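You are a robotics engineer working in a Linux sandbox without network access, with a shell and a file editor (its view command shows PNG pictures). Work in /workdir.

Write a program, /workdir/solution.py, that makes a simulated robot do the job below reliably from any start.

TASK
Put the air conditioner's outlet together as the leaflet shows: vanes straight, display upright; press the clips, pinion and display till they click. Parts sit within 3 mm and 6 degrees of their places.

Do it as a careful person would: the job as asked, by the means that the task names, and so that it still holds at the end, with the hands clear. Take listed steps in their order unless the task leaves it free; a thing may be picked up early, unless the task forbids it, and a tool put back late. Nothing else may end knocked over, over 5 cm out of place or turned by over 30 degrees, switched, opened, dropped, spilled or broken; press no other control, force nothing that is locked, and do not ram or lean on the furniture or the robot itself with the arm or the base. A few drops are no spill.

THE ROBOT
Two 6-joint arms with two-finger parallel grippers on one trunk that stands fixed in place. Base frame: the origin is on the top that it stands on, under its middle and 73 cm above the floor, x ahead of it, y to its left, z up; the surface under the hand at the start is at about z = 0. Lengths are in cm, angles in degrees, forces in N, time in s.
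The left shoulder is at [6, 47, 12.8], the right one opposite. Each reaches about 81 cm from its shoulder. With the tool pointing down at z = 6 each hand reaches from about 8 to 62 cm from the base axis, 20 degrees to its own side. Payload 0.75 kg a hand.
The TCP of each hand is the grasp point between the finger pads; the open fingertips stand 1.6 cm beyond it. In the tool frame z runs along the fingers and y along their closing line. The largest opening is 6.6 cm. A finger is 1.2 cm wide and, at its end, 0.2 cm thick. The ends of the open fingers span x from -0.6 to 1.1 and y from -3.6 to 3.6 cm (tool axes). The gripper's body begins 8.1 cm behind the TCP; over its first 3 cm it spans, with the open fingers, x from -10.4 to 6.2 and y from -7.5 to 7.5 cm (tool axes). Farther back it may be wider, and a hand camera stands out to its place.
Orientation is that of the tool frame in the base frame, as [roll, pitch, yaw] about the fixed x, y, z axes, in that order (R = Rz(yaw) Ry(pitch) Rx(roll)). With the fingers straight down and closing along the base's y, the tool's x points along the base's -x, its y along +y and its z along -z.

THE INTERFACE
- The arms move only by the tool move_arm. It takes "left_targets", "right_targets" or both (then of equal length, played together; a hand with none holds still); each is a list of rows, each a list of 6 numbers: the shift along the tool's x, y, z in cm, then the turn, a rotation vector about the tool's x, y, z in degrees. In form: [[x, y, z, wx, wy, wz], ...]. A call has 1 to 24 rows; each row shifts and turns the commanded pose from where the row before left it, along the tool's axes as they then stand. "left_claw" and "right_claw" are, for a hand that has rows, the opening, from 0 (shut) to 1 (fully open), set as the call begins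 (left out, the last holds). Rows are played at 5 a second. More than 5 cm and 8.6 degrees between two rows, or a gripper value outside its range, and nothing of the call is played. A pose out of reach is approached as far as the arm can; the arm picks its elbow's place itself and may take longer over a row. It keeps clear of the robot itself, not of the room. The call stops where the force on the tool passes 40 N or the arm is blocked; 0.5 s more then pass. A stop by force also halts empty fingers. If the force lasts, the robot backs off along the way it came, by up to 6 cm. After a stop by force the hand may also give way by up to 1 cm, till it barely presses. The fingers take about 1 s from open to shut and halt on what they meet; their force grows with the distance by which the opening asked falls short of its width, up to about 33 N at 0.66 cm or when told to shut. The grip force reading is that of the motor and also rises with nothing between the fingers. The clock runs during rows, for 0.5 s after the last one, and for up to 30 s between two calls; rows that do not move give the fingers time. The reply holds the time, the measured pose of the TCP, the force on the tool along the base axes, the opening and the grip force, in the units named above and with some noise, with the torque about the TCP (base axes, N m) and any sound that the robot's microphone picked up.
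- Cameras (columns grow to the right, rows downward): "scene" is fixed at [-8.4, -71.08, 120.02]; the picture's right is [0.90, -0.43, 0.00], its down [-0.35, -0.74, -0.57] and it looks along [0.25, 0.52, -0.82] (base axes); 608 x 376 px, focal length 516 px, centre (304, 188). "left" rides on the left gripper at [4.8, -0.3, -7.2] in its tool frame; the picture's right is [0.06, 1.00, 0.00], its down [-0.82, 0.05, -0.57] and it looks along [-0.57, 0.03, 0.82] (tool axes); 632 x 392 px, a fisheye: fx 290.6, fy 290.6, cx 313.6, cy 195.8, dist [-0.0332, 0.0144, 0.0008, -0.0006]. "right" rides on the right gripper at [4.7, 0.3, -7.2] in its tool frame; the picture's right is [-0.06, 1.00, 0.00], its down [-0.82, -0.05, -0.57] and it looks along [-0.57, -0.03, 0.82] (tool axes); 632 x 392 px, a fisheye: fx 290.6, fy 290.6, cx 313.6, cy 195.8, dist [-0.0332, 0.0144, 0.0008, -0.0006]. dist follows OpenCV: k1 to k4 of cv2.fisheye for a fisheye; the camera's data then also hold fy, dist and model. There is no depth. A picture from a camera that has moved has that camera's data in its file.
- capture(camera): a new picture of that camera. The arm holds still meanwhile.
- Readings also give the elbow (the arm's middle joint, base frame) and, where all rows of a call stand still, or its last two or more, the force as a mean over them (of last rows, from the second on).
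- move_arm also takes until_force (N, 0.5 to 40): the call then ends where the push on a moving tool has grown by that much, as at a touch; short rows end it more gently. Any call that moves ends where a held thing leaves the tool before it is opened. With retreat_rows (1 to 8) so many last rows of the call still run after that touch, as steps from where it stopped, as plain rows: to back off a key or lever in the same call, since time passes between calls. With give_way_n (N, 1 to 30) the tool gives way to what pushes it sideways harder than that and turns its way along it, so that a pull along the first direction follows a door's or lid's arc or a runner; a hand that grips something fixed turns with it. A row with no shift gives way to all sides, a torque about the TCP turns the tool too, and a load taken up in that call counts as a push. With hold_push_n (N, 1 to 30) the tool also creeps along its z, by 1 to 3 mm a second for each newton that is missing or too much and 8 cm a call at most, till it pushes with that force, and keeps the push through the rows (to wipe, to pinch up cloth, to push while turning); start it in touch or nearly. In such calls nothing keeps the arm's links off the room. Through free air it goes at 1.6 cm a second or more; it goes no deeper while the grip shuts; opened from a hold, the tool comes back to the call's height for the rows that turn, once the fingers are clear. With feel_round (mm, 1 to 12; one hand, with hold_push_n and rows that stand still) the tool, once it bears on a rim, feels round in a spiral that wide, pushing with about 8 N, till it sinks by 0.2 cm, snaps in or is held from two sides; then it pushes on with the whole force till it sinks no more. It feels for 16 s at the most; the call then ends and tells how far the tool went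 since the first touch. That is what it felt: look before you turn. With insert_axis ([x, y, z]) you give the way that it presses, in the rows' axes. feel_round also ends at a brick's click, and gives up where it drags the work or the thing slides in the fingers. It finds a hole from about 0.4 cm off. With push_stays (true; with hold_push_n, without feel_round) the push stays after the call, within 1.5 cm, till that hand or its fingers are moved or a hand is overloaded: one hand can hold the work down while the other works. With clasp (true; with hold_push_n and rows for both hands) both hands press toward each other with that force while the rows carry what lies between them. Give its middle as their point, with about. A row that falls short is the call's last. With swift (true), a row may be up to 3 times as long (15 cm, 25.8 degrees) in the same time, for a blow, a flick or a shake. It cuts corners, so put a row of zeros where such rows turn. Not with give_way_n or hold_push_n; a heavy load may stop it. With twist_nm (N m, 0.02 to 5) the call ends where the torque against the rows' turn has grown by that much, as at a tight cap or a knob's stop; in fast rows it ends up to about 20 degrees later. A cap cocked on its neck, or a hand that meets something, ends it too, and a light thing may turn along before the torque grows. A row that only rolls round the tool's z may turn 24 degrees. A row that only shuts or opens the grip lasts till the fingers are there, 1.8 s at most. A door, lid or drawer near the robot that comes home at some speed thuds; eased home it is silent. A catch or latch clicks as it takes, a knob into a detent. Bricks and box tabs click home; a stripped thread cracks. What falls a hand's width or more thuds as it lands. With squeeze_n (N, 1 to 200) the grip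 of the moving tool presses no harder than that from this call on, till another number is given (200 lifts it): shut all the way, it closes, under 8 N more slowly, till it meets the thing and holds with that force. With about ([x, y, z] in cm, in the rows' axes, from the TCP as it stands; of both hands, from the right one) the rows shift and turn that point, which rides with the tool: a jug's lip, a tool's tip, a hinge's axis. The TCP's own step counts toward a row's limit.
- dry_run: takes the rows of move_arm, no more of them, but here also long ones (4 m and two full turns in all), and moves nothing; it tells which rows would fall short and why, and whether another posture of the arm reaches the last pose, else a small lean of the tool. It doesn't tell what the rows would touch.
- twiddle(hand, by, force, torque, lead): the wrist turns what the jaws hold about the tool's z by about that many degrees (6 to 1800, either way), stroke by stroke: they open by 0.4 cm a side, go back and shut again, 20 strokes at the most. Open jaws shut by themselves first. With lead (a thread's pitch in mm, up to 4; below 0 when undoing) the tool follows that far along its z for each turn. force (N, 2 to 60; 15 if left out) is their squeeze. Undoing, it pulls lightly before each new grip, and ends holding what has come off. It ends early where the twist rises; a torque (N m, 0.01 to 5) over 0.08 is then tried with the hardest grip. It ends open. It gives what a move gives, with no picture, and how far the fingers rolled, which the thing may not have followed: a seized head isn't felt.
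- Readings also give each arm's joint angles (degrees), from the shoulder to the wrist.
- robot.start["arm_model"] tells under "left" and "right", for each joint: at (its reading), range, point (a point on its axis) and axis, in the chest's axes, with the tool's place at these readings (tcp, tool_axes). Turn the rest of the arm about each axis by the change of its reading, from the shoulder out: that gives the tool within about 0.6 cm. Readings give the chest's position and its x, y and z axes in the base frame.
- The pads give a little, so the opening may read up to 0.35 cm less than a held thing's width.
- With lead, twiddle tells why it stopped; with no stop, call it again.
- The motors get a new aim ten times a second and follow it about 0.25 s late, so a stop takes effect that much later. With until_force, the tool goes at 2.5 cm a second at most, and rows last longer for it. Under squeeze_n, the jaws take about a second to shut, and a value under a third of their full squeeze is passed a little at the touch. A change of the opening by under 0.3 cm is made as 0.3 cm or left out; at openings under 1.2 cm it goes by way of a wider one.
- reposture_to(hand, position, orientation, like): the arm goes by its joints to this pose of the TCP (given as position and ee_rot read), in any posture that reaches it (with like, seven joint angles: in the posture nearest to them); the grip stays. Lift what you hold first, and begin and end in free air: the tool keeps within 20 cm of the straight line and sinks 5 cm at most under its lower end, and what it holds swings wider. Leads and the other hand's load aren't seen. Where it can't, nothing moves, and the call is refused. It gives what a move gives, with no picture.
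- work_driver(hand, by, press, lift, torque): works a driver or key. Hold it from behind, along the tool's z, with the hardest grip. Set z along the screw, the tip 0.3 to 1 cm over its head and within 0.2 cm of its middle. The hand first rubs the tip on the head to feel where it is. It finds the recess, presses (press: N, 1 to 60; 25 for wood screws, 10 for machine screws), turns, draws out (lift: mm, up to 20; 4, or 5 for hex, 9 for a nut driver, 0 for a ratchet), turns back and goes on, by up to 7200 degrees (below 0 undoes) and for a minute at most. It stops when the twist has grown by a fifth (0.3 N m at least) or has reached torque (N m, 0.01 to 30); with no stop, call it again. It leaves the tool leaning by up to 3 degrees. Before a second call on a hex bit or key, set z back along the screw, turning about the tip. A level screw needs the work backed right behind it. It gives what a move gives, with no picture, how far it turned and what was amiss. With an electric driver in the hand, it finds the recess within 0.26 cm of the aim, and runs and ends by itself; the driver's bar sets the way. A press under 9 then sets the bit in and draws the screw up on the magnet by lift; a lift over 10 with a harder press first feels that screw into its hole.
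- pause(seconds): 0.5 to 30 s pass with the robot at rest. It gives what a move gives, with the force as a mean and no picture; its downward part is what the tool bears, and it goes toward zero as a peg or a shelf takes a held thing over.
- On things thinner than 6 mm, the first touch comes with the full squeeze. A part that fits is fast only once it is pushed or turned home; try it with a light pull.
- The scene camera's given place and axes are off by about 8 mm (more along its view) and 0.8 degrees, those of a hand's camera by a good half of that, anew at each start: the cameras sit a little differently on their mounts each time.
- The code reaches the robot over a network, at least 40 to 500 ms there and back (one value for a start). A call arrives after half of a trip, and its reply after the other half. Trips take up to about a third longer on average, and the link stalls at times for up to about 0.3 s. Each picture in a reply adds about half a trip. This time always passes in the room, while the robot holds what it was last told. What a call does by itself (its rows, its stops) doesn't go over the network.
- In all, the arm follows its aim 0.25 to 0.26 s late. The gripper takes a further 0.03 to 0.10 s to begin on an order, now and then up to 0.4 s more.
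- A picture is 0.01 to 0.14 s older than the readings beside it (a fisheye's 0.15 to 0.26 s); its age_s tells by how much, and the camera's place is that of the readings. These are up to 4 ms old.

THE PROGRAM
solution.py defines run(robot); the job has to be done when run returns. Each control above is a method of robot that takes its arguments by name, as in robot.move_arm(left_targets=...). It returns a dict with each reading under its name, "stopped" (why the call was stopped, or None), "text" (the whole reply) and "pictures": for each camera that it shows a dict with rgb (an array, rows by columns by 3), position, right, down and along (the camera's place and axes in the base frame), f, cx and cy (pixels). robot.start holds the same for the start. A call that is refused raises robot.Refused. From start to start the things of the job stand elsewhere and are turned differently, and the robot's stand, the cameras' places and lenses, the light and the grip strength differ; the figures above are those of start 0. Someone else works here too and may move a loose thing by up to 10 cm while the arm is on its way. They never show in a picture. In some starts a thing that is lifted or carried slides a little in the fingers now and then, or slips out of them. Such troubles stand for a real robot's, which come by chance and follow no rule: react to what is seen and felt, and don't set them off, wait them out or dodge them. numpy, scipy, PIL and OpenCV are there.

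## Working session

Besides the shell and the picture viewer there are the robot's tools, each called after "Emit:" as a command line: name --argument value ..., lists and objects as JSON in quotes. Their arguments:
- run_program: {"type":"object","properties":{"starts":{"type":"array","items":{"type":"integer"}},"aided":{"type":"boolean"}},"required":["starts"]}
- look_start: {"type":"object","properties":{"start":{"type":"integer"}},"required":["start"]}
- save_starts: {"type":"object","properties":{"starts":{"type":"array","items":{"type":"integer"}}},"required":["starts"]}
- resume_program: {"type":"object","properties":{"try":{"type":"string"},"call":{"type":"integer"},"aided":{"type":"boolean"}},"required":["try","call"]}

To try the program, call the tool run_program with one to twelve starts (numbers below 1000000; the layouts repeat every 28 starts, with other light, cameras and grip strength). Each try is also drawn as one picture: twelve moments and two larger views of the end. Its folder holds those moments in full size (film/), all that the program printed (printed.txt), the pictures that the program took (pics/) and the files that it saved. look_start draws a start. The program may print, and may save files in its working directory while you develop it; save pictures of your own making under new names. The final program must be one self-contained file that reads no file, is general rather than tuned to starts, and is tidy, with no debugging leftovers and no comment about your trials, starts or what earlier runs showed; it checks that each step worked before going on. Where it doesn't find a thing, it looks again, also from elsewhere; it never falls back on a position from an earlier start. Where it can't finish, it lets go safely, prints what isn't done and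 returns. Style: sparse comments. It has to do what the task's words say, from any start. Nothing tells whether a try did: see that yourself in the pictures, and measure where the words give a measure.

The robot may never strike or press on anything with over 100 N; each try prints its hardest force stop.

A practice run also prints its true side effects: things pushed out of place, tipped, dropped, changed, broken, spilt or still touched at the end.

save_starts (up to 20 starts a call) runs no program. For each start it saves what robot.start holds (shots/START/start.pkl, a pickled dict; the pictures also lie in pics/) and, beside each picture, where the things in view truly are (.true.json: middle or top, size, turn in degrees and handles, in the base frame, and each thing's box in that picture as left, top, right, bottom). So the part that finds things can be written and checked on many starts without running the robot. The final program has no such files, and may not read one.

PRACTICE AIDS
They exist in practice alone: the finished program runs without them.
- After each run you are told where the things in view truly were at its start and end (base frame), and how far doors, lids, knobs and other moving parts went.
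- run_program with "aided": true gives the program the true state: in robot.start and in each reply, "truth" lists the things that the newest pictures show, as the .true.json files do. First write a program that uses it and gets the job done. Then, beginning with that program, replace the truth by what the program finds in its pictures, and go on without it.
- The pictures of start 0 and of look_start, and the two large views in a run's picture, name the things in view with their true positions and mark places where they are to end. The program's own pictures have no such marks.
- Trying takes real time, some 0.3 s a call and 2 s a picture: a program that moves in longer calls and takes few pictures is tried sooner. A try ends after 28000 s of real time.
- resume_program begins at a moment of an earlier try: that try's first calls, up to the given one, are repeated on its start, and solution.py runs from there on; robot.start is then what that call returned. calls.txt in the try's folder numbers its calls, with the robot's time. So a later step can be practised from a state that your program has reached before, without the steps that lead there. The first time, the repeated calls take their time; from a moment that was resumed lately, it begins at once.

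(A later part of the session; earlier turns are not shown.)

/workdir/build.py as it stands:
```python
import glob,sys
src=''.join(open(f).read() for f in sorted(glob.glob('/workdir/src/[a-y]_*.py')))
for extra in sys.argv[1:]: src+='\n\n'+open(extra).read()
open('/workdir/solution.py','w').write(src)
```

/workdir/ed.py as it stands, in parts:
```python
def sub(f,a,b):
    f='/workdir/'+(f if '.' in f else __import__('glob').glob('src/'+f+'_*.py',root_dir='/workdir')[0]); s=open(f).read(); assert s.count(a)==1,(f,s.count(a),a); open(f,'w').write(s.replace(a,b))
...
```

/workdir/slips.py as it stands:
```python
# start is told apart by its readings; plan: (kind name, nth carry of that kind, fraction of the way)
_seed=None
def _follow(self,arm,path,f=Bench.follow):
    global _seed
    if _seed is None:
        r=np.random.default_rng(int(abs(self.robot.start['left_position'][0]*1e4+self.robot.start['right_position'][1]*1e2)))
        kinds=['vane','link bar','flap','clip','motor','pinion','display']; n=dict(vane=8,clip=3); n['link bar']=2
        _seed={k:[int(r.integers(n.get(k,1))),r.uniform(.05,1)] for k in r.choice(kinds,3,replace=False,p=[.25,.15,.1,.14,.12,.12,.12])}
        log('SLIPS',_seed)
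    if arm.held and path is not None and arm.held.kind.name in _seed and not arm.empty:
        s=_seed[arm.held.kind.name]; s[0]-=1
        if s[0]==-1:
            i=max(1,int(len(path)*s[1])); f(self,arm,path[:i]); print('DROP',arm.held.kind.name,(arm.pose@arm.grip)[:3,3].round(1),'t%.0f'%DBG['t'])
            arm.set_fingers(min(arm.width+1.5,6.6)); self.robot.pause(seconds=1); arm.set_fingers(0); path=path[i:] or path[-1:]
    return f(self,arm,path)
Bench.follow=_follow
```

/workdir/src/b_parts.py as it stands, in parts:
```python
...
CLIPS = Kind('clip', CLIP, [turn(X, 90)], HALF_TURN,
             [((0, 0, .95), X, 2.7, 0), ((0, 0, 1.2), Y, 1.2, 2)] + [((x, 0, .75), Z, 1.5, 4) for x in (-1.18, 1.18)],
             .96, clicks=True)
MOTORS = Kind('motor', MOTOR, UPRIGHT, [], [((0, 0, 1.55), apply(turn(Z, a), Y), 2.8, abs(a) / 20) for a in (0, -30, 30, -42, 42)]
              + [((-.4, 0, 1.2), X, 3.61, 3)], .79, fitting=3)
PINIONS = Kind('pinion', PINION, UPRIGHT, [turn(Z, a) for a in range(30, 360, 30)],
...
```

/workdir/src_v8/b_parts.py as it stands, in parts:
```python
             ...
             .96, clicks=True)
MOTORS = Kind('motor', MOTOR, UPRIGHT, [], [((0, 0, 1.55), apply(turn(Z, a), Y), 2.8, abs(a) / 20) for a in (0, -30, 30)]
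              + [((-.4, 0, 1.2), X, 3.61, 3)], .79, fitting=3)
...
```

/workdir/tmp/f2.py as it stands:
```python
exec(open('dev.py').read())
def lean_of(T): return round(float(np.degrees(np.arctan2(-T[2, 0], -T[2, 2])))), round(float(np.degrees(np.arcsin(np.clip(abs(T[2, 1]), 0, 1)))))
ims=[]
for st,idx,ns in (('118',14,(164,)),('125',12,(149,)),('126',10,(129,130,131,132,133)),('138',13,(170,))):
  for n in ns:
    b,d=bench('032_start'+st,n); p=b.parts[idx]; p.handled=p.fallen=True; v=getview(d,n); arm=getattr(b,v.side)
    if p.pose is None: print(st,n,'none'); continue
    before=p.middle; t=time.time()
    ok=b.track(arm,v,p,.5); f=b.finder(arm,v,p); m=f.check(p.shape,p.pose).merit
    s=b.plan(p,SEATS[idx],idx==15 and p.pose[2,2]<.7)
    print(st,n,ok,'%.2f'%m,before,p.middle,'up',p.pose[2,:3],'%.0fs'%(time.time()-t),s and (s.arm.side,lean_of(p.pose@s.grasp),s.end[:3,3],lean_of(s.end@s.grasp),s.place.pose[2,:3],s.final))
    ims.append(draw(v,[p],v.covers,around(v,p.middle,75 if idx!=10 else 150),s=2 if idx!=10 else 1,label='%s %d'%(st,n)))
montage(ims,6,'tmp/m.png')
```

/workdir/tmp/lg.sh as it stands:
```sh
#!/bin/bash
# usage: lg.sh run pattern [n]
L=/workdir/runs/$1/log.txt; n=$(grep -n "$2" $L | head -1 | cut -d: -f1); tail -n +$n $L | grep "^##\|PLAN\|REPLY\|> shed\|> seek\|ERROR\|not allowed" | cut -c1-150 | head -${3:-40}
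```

View /workdir/tmp/m.png

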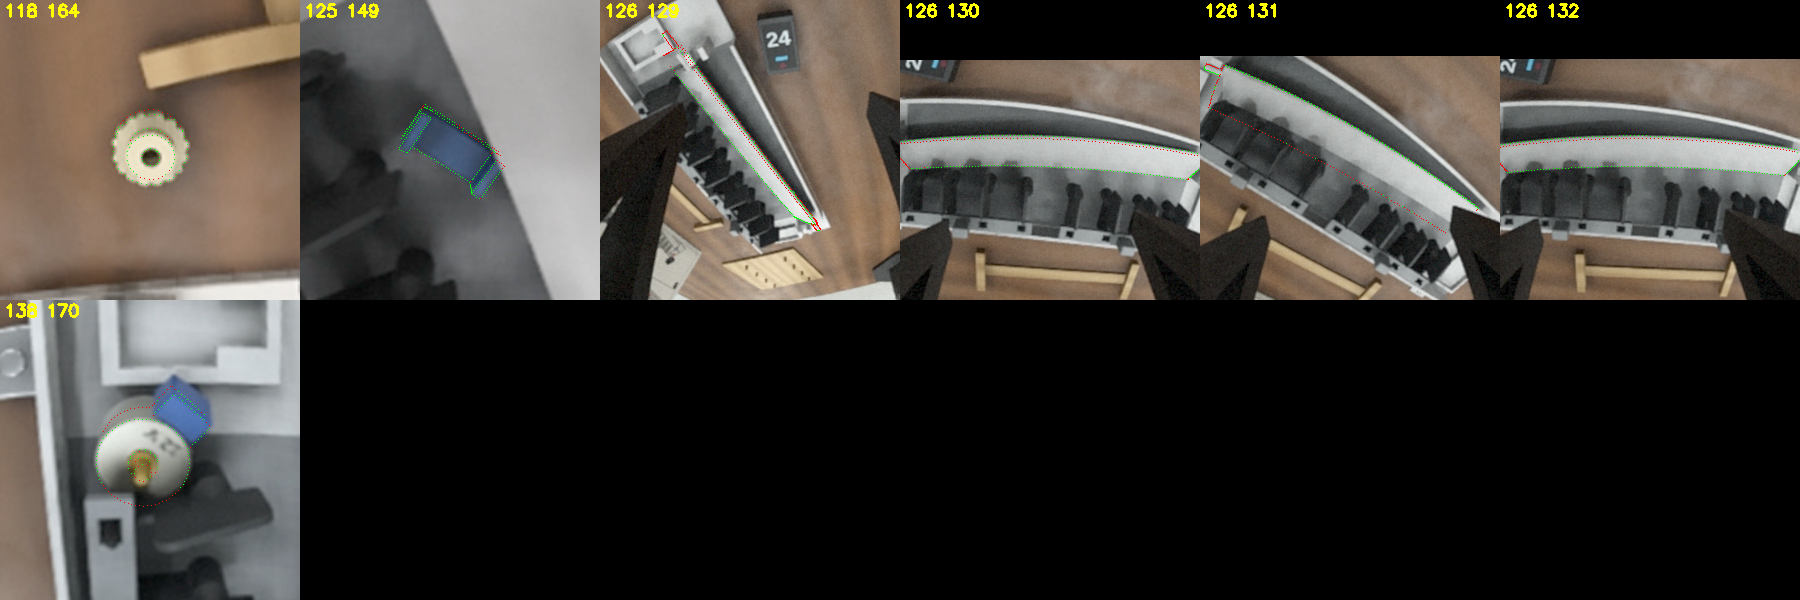

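```bash
cd /workdir && export OMP_NUM_THREADS=1 OPENBLAS_NUM_THREADS=1 && cat > tmp/e1.py <<'E'
from ed import *
sub('b',"abs(a) / 20) for a in (0, -30, 30, -42, 42)]","abs(a) / 20) for a in (0, -30, 30)]")
sub('b',"+ [((-.4, 0, 1.2), X, 3.61, 3)], .79","+ [((-.4, 0, 1.2), X, 3.61, 3)] + [((0, 0, 2.65), axis, .5, 12) for axis in (X, Y)], .79")
sub('b',"""for x in (-1.18, 1.18)],
             .96, clicks=True)""","""for x in (-1.18, 1.18)]
             + [((x, 0, .45), X, .28, 12) for x in (-1.21, 1.21)], .96, clicks=True)""")
E
PYTHONPATH=$PYTHONPATH:/workdir python3 tmp/e1.py; sed -i "s/^for st,idx,ns in .*/for st,idx,ns in (('125',12,(149,)),('138',13,(170,))):/" tmp/f2.py; python3 tmp/f2.py; sed -n 1,200p src/c_vision.py | grep -n "def " 
```

```text
125 149 True 0.68 [20.59 -6.22  1.51] [20.59 -6.22  1.54] up [-0.  0. -1.] 33s ('right', (-5, 0), array([ 31. , -31.5,   1.5]), (-5, 0), array([-0., -0., -1.]), np.False_)
138 170 True 0.62 [ 30.3  -15.88   2.05] [ 30.29 -15.87   1.97] up [-0.01 -0.01  1.  ] 17s None
8:    def __init__(self, picture, pose):
19:    def image(self):
24:    def slopes(self):
31:    def eye(self):
34:    def bend(self, t):
38:    def project(self, points):
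46:    def rays(self, pixels):
54:    def on_plane(self, pixels, z=0.0):
58:    def inside(self, pixels, margin=3):
62:    def sample(self, pixels, image=None):
72:def camera_pose(picture):
81:    def __init__(self, view, bodies, others=(), limit=2500):
122:    def __len__(self):
125:    def agreement(self, motions, most=200):
135:    def candidates(self, span):
150:    def match(self, found, shift, sigma):
158:    def sensitivity(self, about):
164:    def support(self, behind=(), own=0.0):
180:def spread(pose, shift, tilt):
188:def fit(view, bodies, about, cov, others=(), tries=0, spans=(7, 4, 2.5)):
193:    def outline(v):
197:    def refine(v):
```

```bash
cd /workdir && python3 build.py debug.py slips.py && python3 -m py_compile solution.py
```

```text
(no output)
```

Emit:
run_program --starts '[118,120,121,122,124,125,127,128,129,130]'

```text
start 118: the program ran to its end; ended at 3430 s after 2227 calls; force stops 0; side effects: none; picture: runs/033_start118/film.png
truly, at the start (base frame, cm): air vane middle [29.6, 39.9, 3.5], turned -112.0 degrees; air vane middle [28.0, 36.0, 3.5], turned -112.0 degrees; air vane middle [26.5, 32.1, 3.5], turned -112.0 degrees; air vane middle [24.9, 28.2, 3.5], turned -112.0 degrees; air vane middle [37.8, 36.6, 3.5], turned -112.0 degrees; air vane middle [36.2, 32.7, 3.5], turned -112.0 degrees; air vane middle [34.6, 28.8, 3.5], turned -112.0 degrees; air vane middle [33.0, 24.9, 3.5], turned -112.0 degrees; link bar middle [10.0, -28.2, 1.2], turned -21.0 degrees; link bar middle [34.8, -45.0, 1.2], turned -11.0 degrees; louvre flap middle [37.8, 1.8, 1.6], turned -100.0 degrees; swing motor middle [29.0, -29.2, 1.5], turned -162.0 degrees; bearing clip middle [54.1, -24.8, 0.6], turned 63.0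 degrees; bearing clip middle [35.5, -30.8, 0.6], turned -20.0 degrees; drive pinion middle [41.3, -27.6, 0.9], turned -109.0 degrees; display module middle [36.0, -20.8, 1.1], turned -120.0 degrees
truly, at the end (base frame, cm): air vane middle [24.8, 0.5, 3.5], turned -91.0 degrees; air vane middle [24.8, -6.5, 3.5], turned -90.0 degrees; air vane middle [24.8, 5.0, 3.5], turned -90.0 degrees; air vane middle [24.8, 15.5, 3.5], turned -89.0 degrees; air vane middle [24.8, -3.0, 3.5], turned -90.0 degrees; air vane middle [24.8, -10.0, 3.5], turned -90.0 degrees; air vane middle [24.8, 8.5, 3.5], turned -90.0 degrees; air vane middle [24.8, 12.0, 3.5], turned -89.0 degrees; link bar middle [26.6, 10.2, 5.2], turned 90.0 degrees; link bar middle [26.6, -4.8, 5.2], turned 90.0 degrees; louvre flap middle [17.6, 2.7, 3.2], turned -90.0 degrees; swing motor middle [24.4, -15.3, 2.3], turned -90.0 degrees; bearing clip middle [19.0, -12.4, 3.6], turned 90.0 degrees; bearing clip middle [19.0, 17.8, 3.6], turned 90.0 degrees; drive pinion middle [24.8, -15.3, 3.8], turned -76.0 degrees; display module middle [36.0, -20.8, 1.1], turned -120.0 degrees
DROP vane [37.1 37.4  7.7] t1041
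the vane has slipped out
the right arm would meet the robot
DROP pinion [ 25.5 -15.    6.3] t2254
the pinion has slipped out
Stopped: the pinion could not be put in
Not done: pinion, display
MB 339 cpu 654 calls 1846 pics 313 clock 3430

start 120: the program ran to its end; ended at 3196 s after 1809 calls; force stops 0; side effects: none; picture: runs/033_start120/film.png
truly, at the start (base frame, cm): air vane middle [19.6, 39.2, 3.5], turned -113.0 degrees; air vane middle [17.9, 35.3, 3.5], turned -113.0 degrees; air vane middle [16.3, 31.4, 3.5], turned -113.0 degrees; air vane middle [14.7, 27.6, 3.5], turned -113.0 degrees; air vane middle [27.7, 35.7, 3.5], turned -113.0 degrees; air vane middle [26.0, 31.9, 3.5], turned -113.0 degrees; air vane middle [24.4, 28.0, 3.5], turned -113.0 degrees; air vane middle [22.8, 24.1, 3.5], turned -113.0 degrees; link bar middle [40.4, -23.3, 1.2], turned 14.0 degrees; link bar middle [30.5, -32.1, 1.9], turned -42.0 degrees; louvre flap middle [43.0, 2.2, 1.6], turned -83.0 degrees; swing motor middle [55.8, -33.7, 1.5], turned 71.0 degrees; bearing clip middle [14.9, -35.6, 0.6], turned -15.0 degrees; bearing clip middle [11.1, -3.2, 0.6], turned -169.0 degrees; drive pinion middle [9.0, -17.6, 0.9], turned 129.0 degrees; display module middle [23.3, -45.1, 1.1], turned 166.0 degrees
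truly, at the end (base frame, cm): air vane middle [29.8, -4.5, 3.5], turned -90.0 degrees; air vane middle [29.8, -8.0, 3.5], turned -90.0 degrees; air vane middle [29.8, -15.0, 3.5], turned -90.0 degrees; air vane middle [29.8, 3.5, 3.5], turned -90.0 degrees; air vane middle [29.8, -11.5, 3.5], turned -90.0 degrees; air vane middle [29.8, 0.0, 3.5], turned -90.0 degrees; air vane middle [29.8, 7.0, 3.5], turned -90.0 degrees; air vane middle [29.8, 10.5, 3.5], turned -90.0 degrees; link bar middle [31.7, -9.8, 5.2], turned 90.0 degrees; link bar middle [31.6, 5.3, 5.2], turned 90.0 degrees; louvre flap middle [22.6, -2.3, 3.2], turned -90.0 degrees; swing motor middle [29.4, -20.3, 2.3], turned -89.0 degrees; bearing clip middle [24.0, -17.4, 3.6], turned 90.0 degrees; bearing clip middle [24.0, 12.8, 3.6], turned -90.0 degrees; drive pinion middle [29.8, -20.3, 3.7], turned 72.0 degrees; display module middle [29.0, 15.8, 1.9], turned -90.0 degrees
DROP clip [14.4 10.  10.1] t1992
the clip has slipped out
DROP pinion [  9.3 -17.8   9.2] t2517
the pinion has slipped out
DROP display [ 25.  -41.    9.5] t2686
the display has slipped out
The outlet is put together.
MB 334 cpu 520 calls 1586 pics 204 clock 3196

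start 121: the program ran to its end; ended at 3374 s after 2060 calls; force stops 0; side effects: none; picture: runs/033_start121/film.png
truly, at the start (base frame, cm): air vane middle [19.2, 39.5, 3.5], turned -89.0 degrees; air vane middle [19.3, 35.3, 3.5], turned -89.0 degrees; air vane middle [19.4, 31.1, 3.5], turned -89.0 degrees; air vane middle [19.5, 26.9, 3.5], turned -89.0 degrees; air vane middle [28.0, 39.7, 3.5], turned -89.0 degrees; air vane middle [28.1, 35.5, 3.5], turned -89.0 degrees; air vane middle [28.2, 31.3, 3.5], turned -89.0 degrees; air vane middle [28.3, 27.1, 3.5], turned -89.0 degrees; link bar middle [15.4, -20.7, 1.6], turned -179.0 degrees; link bar middle [24.9, -4.9, 2.0], turned -76.0 degrees; louvre flap middle [42.1, -0.4, 1.6], turned -92.0 degrees; swing motor middle [54.3, -34.5, 1.5], turned -136.0 degrees; bearing clip middle [12.4, -16.5, 0.6], turned 39.0 degrees; bearing clip middle [19.5, -28.0, 0.6], turned -41.0 degrees; drive pinion middle [40.1, -21.3, 0.9], turned 117.0 degrees; display module middle [39.1, -29.2, 1.1], turned -118.0 degrees
truly, at the end (base frame, cm): air vane middle [29.8, -4.5, 3.5], turned -91.0 degrees; air vane middle [29.8, -11.5, 3.5], turned -90.0 degrees; air vane middle [29.8, 0.0, 3.5], turned -90.0 degrees; air vane middle [29.8, 7.0, 3.5], turned -90.0 degrees; air vane middle [29.8, -8.0, 3.5], turned -90.0 degrees; air vane middle [29.8, -15.0, 3.5], turned -90.0 degrees; air vane middle [29.8, 3.5, 3.5], turned -91.0 degrees; air vane middle [29.8, 10.5, 3.5], turned -91.0 degrees; link bar middle [31.6, 5.2, 5.2], turned -90.0 degrees; link bar middle [31.7, -9.7, 5.2], turned -90.0 degrees; louvre flap middle [22.7, -2.3, 3.2], turned -90.0 degrees; swing motor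 middle [29.4, -20.3, 2.3], turned -88.0 degrees; bearing clip middle [24.0, 12.8, 3.6], turned -90.0 degrees; bearing clip middle [24.0, -17.4, 3.6], turned 90.0 degrees; drive pinion middle [29.8, -20.3, 3.7], turned 139.0 degrees; display module middle [29.0, 15.8, 1.9], turned -90.0 degrees
DROP vane [28.5  4.   8. ] t702
the vane has slipped out
the left arm would meet the robot
the right arm has no free way
the fingers missed the vane
the right arm has no free way
DROP clip [ 12.3 -17.    3.8] t2333
DROP display [19.6 -1.9  9.6] t3035
the display has slipped out
The outlet is put together.
MB 336 cpu 541 calls 1817 pics 210 clock 3374

start 122: the program ran to its end; ended at 3122 s after 1958 calls; force stops 0; side effects: none; picture: runs/033_start122/film.png
truly, at the start (base frame, cm): air vane middle [14.5, 33.7, 3.5], turned -117.0 degrees; air vane middle [12.6, 29.9, 3.5], turned -117.0 degrees; air vane middle [10.7, 26.2, 3.5], turned -117.0 degrees; air vane middle [8.9, 22.4, 3.5], turned -117.0 degrees; air vane middle [22.4, 29.7, 3.5], turned -117.0 degrees; air vane middle [20.5, 26.0, 3.5], turned -117.0 degrees; air vane middle [18.6, 22.2, 3.5], turned -117.0 degrees; air vane middle [16.7, 18.5, 3.5], turned -117.0 degrees; link bar middle [24.0, -27.9, 0.6], turned 61.0 degrees; link bar middle [19.7, -43.1, 1.2], turned 134.0 degrees; louvre flap middle [40.5, 6.6, 1.6], turned -89.0 degrees; swing motor middle [34.5, -54.1, 1.5], turned 138.0 degrees; bearing clip middle [20.7, -33.6, 0.6], turned -32.0 degrees; bearing clip middle [12.0, -29.1, 0.6], turned 158.0 degrees; drive pinion middle [15.5, -6.8, 0.9], turned -11.0 degrees; display module middle [45.3, -27.7, 1.1], turned -49.0 degrees
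truly, at the end (base frame, cm): air vane middle [29.8, -4.5, 3.5], turned -89.0 degrees; air vane middle [29.8, -8.0, 3.5], turned -90.0 degrees; air vane middle [29.8, -15.0, 3.5], turned -89.0 degrees; air vane middle [29.8, 0.0, 3.5], turned -90.0 degrees; air vane middle [29.8, -11.5, 3.5], turned -89.0 degrees; air vane middle [29.8, 3.4, 3.5], turned -91.0 degrees; air vane middle [29.8, 7.0, 3.5], turned -91.0 degrees; air vane middle [29.8, 10.4, 3.5], turned -91.0 degrees; link bar middle [31.7, 5.3, 5.2], turned 90.0 degrees; link bar middle [31.6, -9.7, 5.2], turned 90.0 degrees; louvre flap middle [22.6, -2.3, 3.2], turned -90.0 degrees; swing motor middle [29.4, -20.3, 2.3], turned -90.0 degrees; bearing clip middle [24.0, -17.4, 3.6], turned 91.0 degrees; bearing clip middle [24.0, 12.8, 3.6], turned -90.0 degrees; drive pinion middle [29.8, -20.3, 3.7], turned -24.0 degrees; display module middle [29.0, 15.8, 1.9], turned -90.0 degrees
DROP vane [28.9 -8.4  5.5] t1077
the vane has slipped out
DROP link bar [10.  11.5  4. ] t2039
the link bar has slipped out
DROP clip [ 29.3 -26.6   6.1] t2439
the clip has slipped out
The outlet is put together.
MB 345 cpu 489 calls 1687 pics 235 clock 3122

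start 124: the program ran to its end; ended at 3728 s after 2046 calls; force stops 0; side effects: none; picture: runs/033_start124/film.png
truly, at the start (base frame, cm): air vane middle [32.5, 41.8, 3.5], turned -114.0 degrees; air vane middle [30.7, 38.0, 3.5], turned -114.0 degrees; air vane middle [29.0, 34.1, 3.5], turned -114.0 degrees; air vane middle [27.3, 30.3, 3.5], turned -114.0 degrees; air vane middle [40.5, 38.1, 3.5], turned -114.0 degrees; air vane middle [38.8, 34.3, 3.5], turned -114.0 degrees; air vane middle [37.0, 30.5, 3.5], turned -114.0 degrees; air vane middle [35.3, 26.7, 3.5], turned -114.0 degrees; link bar middle [6.0, -32.2, 1.2], turned -5.0 degrees; link bar middle [51.3, -41.5, 1.2], turned 99.0 degrees; louvre flap middle [42.1, 0.6, 1.6], turned -87.0 degrees; swing motor middle [9.3, -5.0, 1.5], turned -151.0 degrees; bearing clip middle [52.6, -17.2, 0.6], turned 50.0 degrees; bearing clip middle [31.2, -26.5, 0.6], turned 86.0 degrees; drive pinion middle [56.7, -24.3, 0.9], turned 131.0 degrees; display module middle [32.5, -44.4, 1.1], turned -40.0 degrees
truly, at the end (base frame, cm): air vane middle [29.8, -4.5, 3.5], turned -90.0 degrees; air vane middle [29.8, -11.5, 3.5], turned -90.0 degrees; air vane middle [29.8, 0.0, 3.5], turned -90.0 degrees; air vane middle [29.8, 7.0, 3.5], turned -90.0 degrees; air vane middle [29.8, -8.0, 3.5], turned -90.0 degrees; air vane middle [29.8, -15.0, 3.5], turned -90.0 degrees; air vane middle [29.8, 3.5, 3.5], turned -90.0 degrees; air vane middle [29.8, 10.5, 3.5], turned -90.0 degrees; link bar middle [31.6, 5.3, 5.2], turned -90.0 degrees; link bar middle [31.7, -9.8, 5.2], turned -90.0 degrees; louvre flap middle [22.6, -2.3, 3.2], turned -90.0 degrees; swing motor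 middle [29.4, -20.3, 2.3], turned -91.0 degrees; bearing clip middle [24.0, -17.4, 3.6], turned 90.0 degrees; bearing clip middle [24.0, 12.8, 3.6], turned -90.0 degrees; drive pinion middle [29.8, -20.3, 3.7], turned -88.0 degrees; display module middle [29.0, 15.8, 1.9], turned -90.0 degrees
DROP link bar [  6.6 -26.2  10.2] t1610
the link bar has slipped out
the fingers could not get round the link bar
the fingers could not get round the link bar
the fingers could not get round the link bar
the fingers could not get round the link bar
the fingers could not get round the link bar
the fingers could not get round the link bar
the fingers could not get round the link bar
the fingers could not get round the link bar
the fingers could not get round the link bar
DROP motor [ 9.7 -5.5  3.9] t3150
the motor has slipped out
DROP pinion [ 29.8 -20.2  12.9] t3306
the pinion has slipped out
The outlet is put together.
MB 360 cpu 566 calls 1799 pics 217 clock 3728

start 125: the program ran to its end; ended at 3177 s after 1769 calls; force stops 0; side effects: none; picture: runs/033_start125/film.png
truly, at the start (base frame, cm): air vane middle [32.6, 41.6, 3.5], turned -90.0 degrees; air vane middle [32.6, 37.4, 3.5], turned -90.0 degrees; air vane middle [32.7, 33.2, 3.5], turned -90.0 degrees; air vane middle [32.7, 29.0, 3.5], turned -90.0 degrees; air vane middle [41.4, 41.6, 3.5], turned -90.0 degrees; air vane middle [41.4, 37.4, 3.5], turned -90.0 degrees; air vane middle [41.5, 33.2, 3.5], turned -90.0 degrees; air vane middle [41.5, 29.0, 3.5], turned -90.0 degrees; link bar middle [32.0, -45.6, 1.2], turned -20.0 degrees; link bar middle [9.2, -30.8, 1.2], turned -43.0 degrees; louvre flap middle [37.9, 4.2, 1.6], turned -86.0 degrees; swing motor middle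 [1.2, -8.6, 1.5], turned 14.0 degrees; bearing clip middle [38.8, -15.8, 0.6], turned -102.0 degrees; bearing clip middle [30.5, -8.1, 0.6], turned -79.0 degrees; drive pinion middle [14.4, -22.5, 0.9], turned -110.0 degrees; display module middle [36.4, -22.2, 1.1], turned -4.0 degrees
truly, at the end (base frame, cm): air vane middle [24.8, -3.0, 3.5], turned -89.0 degrees; air vane middle [24.8, -10.0, 3.5], turned -90.0 degrees; air vane middle [24.8, 12.1, 3.5], turned -87.0 degrees; air vane middle [24.8, 15.6, 3.5], turned -87.0 degrees; air vane middle [24.8, 0.5, 3.5], turned -90.0 degrees; air vane middle [24.8, -6.5, 3.5], turned -90.0 degrees; air vane middle [24.8, 5.0, 3.5], turned -87.0 degrees; air vane middle [24.8, 8.6, 3.5], turned -87.0 degrees; link bar middle [26.7, -4.8, 5.2], turned 89.0 degrees; link bar middle [26.6, 10.2, 5.2], turned 90.0 degrees; louvre flap middle [17.6, 2.8, 3.2], turned -90.0 degrees; swing motor middle [1.2, -8.6, 1.5], turned 14.0 degrees; bearing clip middle [38.8, -15.8, 0.6], turned -102.0 degrees; bearing clip middle [25.4, -4.9, 1.4], turned -115.0 degrees; drive pinion middle [14.4, -22.5, 0.9], turned -110.0 degrees; display module middle [36.4, -22.2, 1.1], turned -4.0 degrees
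DROP vane [29.4  3.2  9.6] t1167
the vane has slipped out
DROP clip [24.8 -5.7  9.8] t2580
the clip has slipped out
Stopped: a clip was not found
Not done: left clip, right clip, motor, pinion, display
MB 342 cpu 391 calls 1480 pics 229 clock 3176

start 127: the program ran to its end; ended at 2944 s after 1986 calls; force stops 0; side effects: none; picture: runs/033_start127/film.png
truly, at the start (base frame, cm): air vane middle [28.2, 34.6, 3.5], turned -69.0 degrees; air vane middle [29.7, 30.7, 3.5], turned -69.0 degrees; air vane middle [31.2, 26.8, 3.5], turned -69.0 degrees; air vane middle [32.7, 22.8, 3.5], turned -69.0 degrees; air vane middle [36.4, 37.7, 3.5], turned -69.0 degrees; air vane middle [37.9, 33.8, 3.5], turned -69.0 degrees; air vane middle [39.4, 29.9, 3.5], turned -69.0 degrees; air vane middle [40.9, 26.0, 3.5], turned -69.0 degrees; link bar middle [27.7, -43.5, 2.4], turned 70.0 degrees; link bar middle [24.9, -23.7, 1.2], turned 173.0 degrees; louvre flap middle [40.7, -5.0, 1.6], turned -89.0 degrees; swing motor middle [52.2, -32.0, 1.5], turned 89.0 degrees; bearing clip middle [17.1, -31.1, 0.6], turned -40.0 degrees; bearing clip middle [35.3, -44.8, 0.6], turned -130.0 degrees; drive pinion middle [37.4, -31.9, 0.9], turned 60.0 degrees; display module middle [42.7, -31.1, 1.1], turned -3.0 degrees
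truly, at the end (base frame, cm): air vane middle [29.8, -11.5, 3.5], turned -91.0 degrees; air vane middle [29.8, 0.0, 3.5], turned -90.0 degrees; air vane middle [29.8, 7.0, 3.5], turned -90.0 degrees; air vane middle [29.8, 10.5, 3.5], turned -90.0 degrees; air vane middle [29.8, -4.5, 3.5], turned -90.0 degrees; air vane middle [29.8, -8.0, 3.5], turned -90.0 degrees; air vane middle [29.8, -15.0, 3.5], turned -90.0 degrees; air vane middle [29.8, 3.5, 3.5], turned -89.0 degrees; link bar middle [31.7, -9.8, 5.2], turned 90.0 degrees; link bar middle [31.7, 5.3, 5.2], turned -90.0 degrees; louvre flap middle [22.6, -2.4, 3.2], turned -90.0 degrees; swing motor middle [29.4, -20.3, 2.3], turned -90.0 degrees; bearing clip middle [24.0, 12.8, 3.6], turned -90.0 degrees; bearing clip middle [24.0, -17.4, 3.6], turned 90.0 degrees; drive pinion middle [29.8, -20.3, 3.7], turned 95.0 degrees; display module middle [29.0, 15.8, 1.9], turned -90.0 degrees
DROP vane [30.  25.9  9.6] t692
the vane has slipped out
the vane has slid in the fingers
the fingers missed the vane
DROP link bar [ 33.  -14.7   9.2] t1869
the link bar has slipped out
DROP flap [42.7 -5.1 10.5] t2062
the flap has slipped out
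The outlet is put together.
MB 339 cpu 484 calls 1764 pics 212 clock 2944

start 128: the program ran to its end; ended at 2314 s after 1219 calls; force stops 0; side effects: none; picture: runs/033_start128/film.png
truly, at the start (base frame, cm): air vane middle [16.7, 36.5, 3.5], turned -89.0 degrees; air vane middle [16.8, 32.3, 3.5], turned -89.0 degrees; air vane middle [16.9, 28.1, 3.5], turned -89.0 degrees; air vane middle [17.0, 23.9, 3.5], turned -89.0 degrees; air vane middle [25.5, 36.6, 3.5], turned -89.0 degrees; air vane middle [25.6, 32.4, 3.5], turned -89.0 degrees; air vane middle [25.7, 28.2, 3.5], turned -89.0 degrees; air vane middle [25.8, 24.0, 3.5], turned -89.0 degrees; link bar middle [26.8, -5.3, 2.0], turned -124.0 degrees; link bar middle [32.5, -35.7, 2.3], turned -30.0 degrees; louvre flap middle [40.3, -10.6, 1.6], turned -91.0 degrees; swing motor middle [42.5, -43.0, 1.5], turned 149.0 degrees; bearing clip middle [18.4, -43.6, 0.6], turned 114.0 degrees; bearing clip middle [21.3, -28.5, 0.6], turned 52.0 degrees; drive pinion middle [15.9, -20.8, 0.9], turned -144.0 degrees; display module middle [34.4, -47.9, 1.1], turned -159.0 degrees
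truly, at the end (base frame, cm): air vane middle [16.8, 36.6, 3.5], turned -89.0 degrees; air vane middle [16.9, 28.2, 3.5], turned -89.0 degrees; air vane middle [24.5, 8.4, 1.4], turned 52.0 degrees; air vane middle [25.7, 28.3, 3.5], turned -89.0 degrees; air vane middle [29.8, 10.5, 3.5], turned -92.0 degrees; link bar middle [11.6, -0.1, 1.2], turned -90.0 degrees; link bar middle [32.5, -35.7, 2.3], turned -30.0 degrees; louvre flap middle [40.3, -10.6, 1.6], turned -91.0 degrees; swing motor middle [42.5, -43.0, 1.5], turned 149.0 degrees; bearing clip middle [18.4, -43.6, 0.6], turned 114.0 degrees; bearing clip middle [21.3, -28.5, 0.6], turned 52.0 degrees; drive pinion middle [15.9, -20.8, 0.9], turned -144.0 degrees; display module middle [34.4, -47.9, 1.1], turned -159.0 degrees; link bar rest middle [28.3, -38.6, 0.6], turned -84.0 degrees; vane peg board middle [21.0, 30.4, 1.0], turned -89.0 degrees; louvre rest middle [40.2, -10.6, 0.6], turned -91.0 degrees
DROP vane [27.6  8.7  9.3] t614
the vane has slipped out
Stopped: the vane 2 could not be put in
Not done: vane 2, vane 3, vane 4, vane 5, vane 6, vane 7, vane 8, left link bar, right link bar, flap, left clip, right clip, motor, pinion, display
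MB 234 cpu 640 calls 906 pics 235 clock 2314

start 129: the program ran to its end; ended at 4211 s after 2618 calls; force stops 0; side effects: none; picture: runs/033_start129/film.png
truly, at the start (base frame, cm): air vane middle [14.8, 34.4, 3.5], turned -61.0 degrees; air vane middle [16.8, 30.7, 3.5], turned -61.0 degrees; air vane middle [18.9, 27.1, 3.5], turned -61.0 degrees; air vane middle [20.9, 23.4, 3.5], turned -61.0 degrees; air vane middle [22.5, 38.7, 3.5], turned -61.0 degrees; air vane middle [24.5, 35.0, 3.5], turned -61.0 degrees; air vane middle [26.5, 31.4, 3.5], turned -61.0 degrees; air vane middle [28.6, 27.7, 3.5], turned -61.0 degrees; link bar middle [34.5, -49.0, 1.2], turned 177.0 degrees; link bar middle [24.2, -25.1, 1.2], turned 14.0 degrees; louvre flap middle [42.3, 5.1, 1.6], turned -104.0 degrees; swing motor middle [44.0, -40.9, 1.5], turned -137.0 degrees; bearing clip middle [8.7, -13.2, 0.6], turned 133.0 degrees; bearing clip middle [40.0, -14.7, 0.6], turned 45.0 degrees; drive pinion middle [43.0, -26.4, 0.9], turned -178.0 degrees; display module middle [48.9, -19.6, 1.1], turned -170.0 degrees
truly, at the end (base frame, cm): air vane middle [29.8, -8.0, 3.5], turned -90.0 degrees; air vane middle [29.8, -15.0, 3.5], turned -91.0 degrees; air vane middle [29.8, 3.5, 3.5], turned -90.0 degrees; air vane middle [29.8, 10.5, 3.5], turned -89.0 degrees; air vane middle [29.8, -4.5, 3.5], turned -91.0 degrees; air vane middle [29.8, -11.5, 3.5], turned -90.0 degrees; air vane middle [29.8, 0.0, 3.5], turned -90.0 degrees; air vane middle [29.8, 7.0, 3.5], turned -89.0 degrees; link bar middle [31.6, -9.9, 5.2], turned -90.0 degrees; link bar middle [31.6, 5.4, 5.2], turned 90.0 degrees; louvre flap middle [22.6, -2.3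, 3.2], turned -90.0 degrees; swing motor middle [29.4, -20.3, 2.3], turned -88.0 degrees; bearing clip middle [24.0, 12.8, 3.6], turned 91.0 degrees; bearing clip middle [24.0, -17.3, 3.6], turned 89.0 degrees; drive pinion middle [29.8, -20.3, 3.7], turned -143.0 degrees; display module middle [29.0, 15.8, 1.9], turned -90.0 degrees
the vane would not go in
the vane would not go in
the vane would not go in
DROP link bar [ 27.1 -10.8  12.7] t2396
the link bar has slipped out
DROP flap [39.9  3.1 10.4] t2723
the flap has slipped out
DROP clip [13.4 16.7  9.4] t3067
the clip has slipped out
the clip did not click
the clip did not click
The outlet is put together.
MB 341 cpu 587 calls 2373 pics 241 clock 4211

start 130: the program ran to its end; ended at 2624 s after 1766 calls; force stops 0; side effects: none; picture: runs/033_start130/film.png
truly, at the start (base frame, cm): air vane middle [30.8, 36.0, 3.5], turned -84.0 degrees; air vane middle [31.2, 31.8, 3.5], turned -84.0 degrees; air vane middle [31.6, 27.7, 3.5], turned -84.0 degrees; air vane middle [32.0, 23.5, 3.5], turned -84.0 degrees; air vane middle [39.5, 36.9, 3.5], turned -84.0 degrees; air vane middle [39.9, 32.7, 3.5], turned -84.0 degrees; air vane middle [40.4, 28.5, 3.5], turned -84.0 degrees; air vane middle [40.8, 24.4, 3.5], turned -84.0 degrees; link bar middle [18.9, -30.2, 1.2], turned 39.0 degrees; link bar middle [37.0, -27.6, 1.2], turned 103.0 degrees; louvre flap middle [44.7, 2.6, 1.6], turned -90.0 degrees; swing motor middle [7.8, -9.2, 1.5], turned -135.0 degrees; bearing clip middle [11.1, 1.1, 0.6], turned 85.0 degrees; bearing clip middle [34.0, -30.7, 0.6], turned 10.0 degrees; drive pinion middle [9.7, -27.3, 0.9], turned 162.0 degrees; display module middle [48.2, -42.1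, 1.1], turned -94.0 degrees
truly, at the end (base frame, cm): air vane middle [29.8, -8.0, 3.5], turned -90.0 degrees; air vane middle [29.8, -15.0, 3.5], turned -91.0 degrees; air vane middle [29.8, 7.0, 3.5], turned -90.0 degrees; air vane middle [29.8, 10.5, 3.5], turned -91.0 degrees; air vane middle [29.8, -4.5, 3.5], turned -90.0 degrees; air vane middle [29.8, -11.5, 3.5], turned -90.0 degrees; air vane middle [29.8, 0.0, 3.5], turned -90.0 degrees; air vane middle [29.8, 3.5, 3.5], turned -90.0 degrees; link bar middle [31.6, -9.8, 5.2], turned 90.0 degrees; link bar middle [31.6, 5.2, 5.2], turned 90.0 degrees; louvre flap middle [22.6, -2.4, 3.2], turned -90.0 degrees; swing motor middle [29.4, -20.3, 2.3], turned -90.0 degrees; bearing clip middle [24.0, 12.8, 3.6], turned -90.0 degrees; bearing clip middle [24.0, -17.4, 3.6], turned 91.0 degrees; drive pinion middle [29.8, -20.3, 3.7], turned 143.0 degrees; display module middle [29.0, 15.8, 1.9], turned -90.0 degrees
DROP vane [28.4 -5.3  5.3] t833
the vane has slipped out
the vane has slid in the fingers
DROP clip [15.9 23.3  3.9] t2040
the clip has slipped out
DROP display [12.   0.2  6.7] t2493
the display has slipped out
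The outlet is put together.
MB 338 cpu 341 calls 1564 pics 191 clock 2624
```

```bash
cd /workdir && echo == 118; tmp/lg.sh 033_start118 "DROP pinion" 26 | cut -c1-135; echo == 128; tmp/lg.sh 033_start128 "DROP vane" 26| cut -c1-135; echo == 124;  tmp/lg.sh 033_start124 "DROP link" 16| cut -c1-135; echo == 129; grep "^##\|PLAN" runs/033_start129/log.txt | grep -B2 -A1 "would not\|did not" | cut -c1-135
```

```text
== 118
## DROP pinion [ 25.5 -15.    6.3] t2254
## the pinion has slipped out
   > seek
PLAN pinion t2314 c1380 right from [ 25.5 -18.6   1. ] lean (-4, 1) w 2.16 -> [ 25.3 -15.    2.9] lean (0, 0) slop 0 up 0 SEAT
   > seek
PLAN pinion t2392 c1414 right from [ 25.2 -18.2   1.1] lean (-8, 11) w 2.16 -> [ 25.3 -15.    2.9] lean (10, 0) slop 0 up 0 SEAT
   > seek
PLAN pinion t2464 c1448 right from [ 25.6 -17.8   1.3] lean (12, 8) w 2.16 -> [ 25.3 -15.    2.9] lean (0, 0) slop 0 up 0 SEAT
   > seek
PLAN pinion t2537 c1478 right from [ 25.4 -18.2   1. ] lean (-9, 2) w 2.16 -> [ 25.3 -15.    2.9] lean (5, 0) slop 0 up 0 SEAT
   > seek
PLAN pinion t2851 c1615 right from [ 27.6 -19.    0.8] lean (0, 0) w 2.16 -> [ 25.3 -15.    2.9] lean (0, 0) slop 0 up 0 SEAT
PLAN pinion t2864 c1619 right from [ 25.5 -12.8   2.1] lean (11, 14) w 2.16 -> [ 25.3 -15.    2.9] lean (0, 0) slop 0 up 0 SEAT
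   > seek
PLAN pinion t2929 c1649 right from [ 25.5 -18.9   0.9] lean (0, 0) w 2.16 -> [ 25.3 -15.    2.9] lean (0, 0) slop 0 up 0 SEAT
NO PLAN pinion [ 25.37 -12.     1.77]
   > seek
PLAN pinion t3004 c1674 right from [ 25.8 -19.1   0.9] lean (-9, 1) w 2.16 -> [ 25.3 -15.    2.9] lean (0, 0) slop 0 up 0 SEAT
PLAN pinion t3017 c1678 right from [ 25.2 -12.9   1.7] lean (-5, 0) w 2.16 -> [ 25.3 -15.    2.9] lean (-5, 0) slop 0 up 0 SEAT
   > seek
PLAN pinion t3081 c1708 right from [ 25.8 -18.9   0.9] lean (0, 0) w 2.16 -> [ 25.3 -15.    2.9] lean (0, 0) slop 0 up 0 SEAT
PLAN pinion t3094 c1712 right from [ 25.3 -12.7   2. ] lean (11, 11) w 2.16 -> [ 25.3 -15.    2.9] lean (0, 0) slop 0 up 0 SEAT
   > seek
PLAN pinion t3153 c1739 right from [ 25.7 -19.    0.9] lean (0, 0) w 2.16 -> [ 25.3 -15.    2.9] lean (0, 0) slop 0 up 0 SEAT
PLAN pinion t3166 c1743 right from [ 25.7 -11.9   1.8] lean (14, 7) w 2.16 -> [ 30.2 -27.9   0. ] lean (-40, 0) slop 10 up 0 
   > seek
== 128
## DROP vane [27.6  8.7  9.3] t614
## the vane has slipped out
   > seek
NO PLAN vane 2 [24.85  8.53  1.47]
NO PLAN vane 2 [24.89  8.54  1.49]
NO PLAN vane 2 [24.86  8.52  1.46]
   > seek
NO PLAN vane 2 [24.86  8.52  1.48]
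NO PLAN vane 2 [24.88  8.54  1.49]
NO PLAN vane 2 [24.86  8.53  1.47]
   > seek
NO PLAN vane 2 [24.87  8.55  1.46]
NO PLAN vane 2 [24.89  8.54  1.48]
NO PLAN vane 2 [24.86  8.52  1.48]
   > seek
NO PLAN vane 2 [24.85  8.51  1.47]
NO PLAN vane 2 [24.89  8.53  1.49]
NO PLAN vane 2 [24.86  8.52  1.47]
   > seek
NO PLAN vane 2 [24.86  8.54  1.47]
NO PLAN vane 2 [24.88  8.54  1.49]
NO PLAN vane 2 [24.87  8.53  1.47]
   > seek
NO PLAN vane 2 [24.85  8.52  1.47]
NO PLAN vane 2 [24.88  8.54  1.48]
NO PLAN vane 2 [24.87  8.51  1.47]
== 124
## DROP link bar [  6.6 -26.2  10.2] t1610
## the link bar has slipped out
   > seek
PLAN left link bar t1705 c871 right from [  7.5 -25.6   1.1] lean (-35, 4) w 1.28 -> [15.8 23.6  0.1] lean (55, 0) slop 20 up 0 
PLAN left link bar t1718 c874 right from [  7.4 -25.5   0.6] lean (-22, 0) w 1.28 -> [15.8 23.6  0.1] lean (55, 0) slop 20 up 0 
## the fingers could not get round the link bar
PLAN left link bar t1749 c886 right from [  7.5 -25.8   0.6] lean (-35, 0) w 1.28 -> [14.4  2.   0. ] lean (45, 0) slop 15 up 0 
## the fingers could not get round the link bar
PLAN left link bar t1786 c902 right from [  7.5 -25.4   0.6] lean (-22, 0) w 1.28 -> [15.8 23.6  0.1] lean (55, 0) slop 20 up 0 
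## the fingers could not get round the link bar
PLAN left link bar t1817 c915 right from [  7.5 -25.8   0.6] lean (-36, 0) w 1.28 -> [14.4  2.   0. ] lean (45, 0) slop 15 up 0 
## the fingers could not get round the link bar
PLAN left link bar t1853 c931 right from [  7.4 -25.5   0.6] lean (-22, 0) w 1.28 -> [15.8 23.6  0.1] lean (55, 0) slop 20 up 0 
## the fingers could not get round the link bar
PLAN left link bar t1884 c943 right from [  7.5 -25.8   0.6] lean (-25, 0) w 1.28 -> [15.8 23.7  0. ] lean (55, 0) slop 15 up 0 
## the fingers could not get round the link bar
== 129
PLAN vane 7 t1092 c614 right from [29.2 -4.5  3.6] lean (0, 0) w 0.24 -> [ 28.1 -11.5   0.8] lean (0, 0) slop 0 up 0 SEAT
PLAN vane 6 t1184 c671 left from [14.  34.8  3.6] lean (-20, 0) w 0.24 -> [28.1 -8.   0.8] lean (-20, 0) slop 0 up 0 SEAT
## the vane would not go in
PLAN vane 6 t1518 c897 left from [13.3 -5.9  4.6] lean (0, 0) w 0.24 -> [28.1 -8.   0.8] lean (-25, 0) slop 0 up 0 SEAT
## the vane would not go in
PLAN vane 6 t1838 c1119 left from [13.3 -6.4  5.2] lean (2, 0) w 0.24 -> [28.1 -4.5  0.8] lean (-25, 0) slop 0 up 0 peg
## the vane would not go in
PLAN vane 6 t2089 c1293 left from [13.1 -3.7  4.5] lean (-2, 0) w 0.24 -> [12.9  8.2 -0. ] lean (-30, 0) slop 0 up 0 
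--
PLAN right clip t3481 c1970 right from [ 36.2 -31.5   0.5] lean (-35, 0) w 2.70 -> [ 36.5 -31.4   0. ] lean (50, 0) slop 5 up 0 
PLAN right clip t3567 c2005 right from [ 36.4 -31.6   0.8] lean (0, 0) w 2.70 -> [ 23.5 -17.3   2.8] lean (0, 0) slop 0 up 0 SEAT
## the clip did not click
PLAN right clip t3687 c2085 right from [ 13.6 -19.7   6.2] lean (1, 0) w 2.70 -> [ 23.5 -17.3   2.8] lean (5, 0) slop 0 up 0 SEAT
## the clip did not click
PLAN right clip t3738 c2113 right from [ 13.5 -19.6   6.2] lean (-1, 0) w 2.70 -> [ 36.5 -31.5   0. ] lean (5, 0) slop 0 up 0 
```

```bash
cd /workdir && export OMP_NUM_THREADS=1 OPENBLAS_NUM_THREADS=1 && L=runs/033_start129/log.txt; n=$(grep -n "PLAN vane 6 t1184" $L | cut -d: -f1); tail -n +$n $L | cut -c1-125 | grep -v "step 0.3 \|check" | sed -n '1,200p' | awk '/^\[|grip|fingers|>|push [0-9]+ from/{print;next} {if(p) print; } /push [0-9]+ from/{p=1}' | head -40;  n=$(grep -n "PLAN right clip t3567" $L | cut -d: -f1); tail -n +$n $L | cut -c1-125 | grep "^\[\|grip\|fingers\|>\|##\|REPLY" | head -30
```

```text
PLAN vane 6 t1184 c671 left from [14.  34.8  3.6] lean (-20, 0) w 0.24 -> [28.1 -8.   0.8] lean (-20, 0) slop 0 up 0 SEAT
[97 l c676 H 0.92 d[-0.16 -0.17  0.13]]
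     fingers 2.04 -> 2.03 f 0 moved [-0.3 -0.1 -0.4]
     fingers 0.00 -> 0.14 f 29 moved [ 0.2  0.5 -0.4]
   > rise
[98 l c700 H 0.83 d[-0.07 -0.21  0.27]]
     grip 0.91 of 0.91 [-0.    0.01 -0.    0.03 -0.08  0.38] w 0.14
   > insert
[99 l c704 H 0.91 d[0.51 0.21 0.95]]
     grip 0.70 of 0.49 0.67 [-0.09 -0.02  0.07 -0.06 -4.4  -0.09] w 0.14
[100 l c716 H 0.87 d[ 0.03 -0.17  0.17]]
     grip 0.67 of 0.68 0.71 [-0.    0.   -0.    0.01 -0.    0.04] w 0.14
      steer step 0.15 push 5 from [-0.  -0.5  4.6  0.2  0.1 -0.2]
      steer step 0.25 push 4 from [-0.1 -0.3 13.9  0.1 -0.2  0.2]
      steer step 0.15 push 9 from [ 0.6 -0.5  4.6 -0.3 -0.5 -0.2]
   > rise
[101 l c754 H 0.88 d[-0.01  0.19 -0.22]]
     grip 0.65 of 0.67 0.69 [-0.01 -0.   -0.   -0.   -0.17 -0.  ] w 0.14
      steer step 0.15 push 5 from [-0.4 -0.1  1.9 -0.1  0.1  0.1]
      steer step 0.25 push 4 from [-0.4 -0.  13.3 -0.2 -0.   0.2]
      steer step 0.15 push 9 from [ 1.1 -0.5  4.7 -0.1 -0.3 -0.3]
   > rise
[102 l c788 H 0.88 d[-0.11  0.07 -0.2 ]]
     grip 0.67 of 0.67 0.69 [-0.   -0.   -0.    0.03 -0.18 -0.01] w 0.14
      steer step 0.15 push 5 from [-2.4 -0.2  3.3  0.3  0.5  0.3]
      steer step 0.25 push 4 from [-2.1 -0.1 14.   0.6  0.6  0.2]
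      steer step 0.15 push 9 from [-0.4 -0.6  4.5  0.3 -0.  -0.4]
   > rise
[103 l c820 H 0.88 d[ 0.2   0.19 -0.43]]
     grip 0.68 of 0.68 0.69 [-0.    0.   -0.   -0.   -0.25  0.02] w 0.14
      steer step 0.15 push 5 from [ 1.1  0.   7.3 -0.1 -0.3 -0.4]
   > rise
[104 l c838 H 0.89 d[-0.05 -0.3   0.61]]
     grip 0.66 of 0.69 0.70 [-0.   -0.   -0.   -0.04 -0.   -0.02] w 0.14
      steer step 0.15 push 5 from [ 0.5  0.3  4.4 -0.2  0.1  0.1]
      steer step 0.25 push 4 from [ 0.3  0.3 12.6 -0.1 -0.1 -0.2]
PLAN right clip t3567 c2005 right from [ 36.4 -31.6   0.8] lean (0, 0) w 2.70 -> [ 23.5 -17.3   2.8] lean (0, 0) slop 0 up 0 
[206 r c2009]
     fingers 4.50 -> 4.50 f 0 moved [ 0.  -0.2 -0.7]
     fingers 0.00 -> 2.58 f 28 moved [-1.1 -0.4 -1.6]
   > rise
[207 r c2023]
     grip 0.83 of 0.83 [ 0.02 -0.01  0.04 -0.27 -1.05  0.54] w 2.58
   > insert
[208 r c2026 H 0.78 d[ 0.18 -0.09 -0.58]]
     grip 0.73 of 0.70 [-0.01  0.   -0.03 -0.02  0.92  0.03] w 2.57
[209 r c2031 H 0.75 d[-0.13 -0.11 -0.25]]
     grip 0.57 of 0.57 0.74 [-0.01 -0.   -0.   -0.01  0.71  0.01] w 2.57
   > press
   > rise
[210 r c2062 H 0.74 d[-0.12 -0.03 -0.14]]
     grip 0.65 of 0.58 0.67 [-0.01 -0.   -0.03 -0.04  1.08  0.05] w 2.59
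   > press
   > rise
## the clip did not click
   > take_stock
[211 r c2085 H 0.70 d[-0.24  0.56 -0.15]]
     grip 0.82 of 0.82 [ 0.02  0.01 -0.    0.18  2.9  -0.22] w 2.58
PLAN right clip t3687 c2085 right from [ 13.6 -19.7   6.2] lean (1, 0) w 2.70 -> [ 23.5 -17.3   2.8] lean (5, 0) slop 0 up 0 
   > insert
[212 r c2089 H 0.79 d[-0.08  0.11 -0.71]]
     grip 0.71 of 0.70 0.72 [-0.    0.   -0.   -0.01 -0.11  0.02] w 2.57
[213 r c2095 H 0.72 d[-0.09  0.02 -0.3 ]]
     grip 0.62 of 0.70 0.72 [ 0.    0.   -0.   -0.02 -0.28  0.03] w 2.57
   > press
   > rise
```

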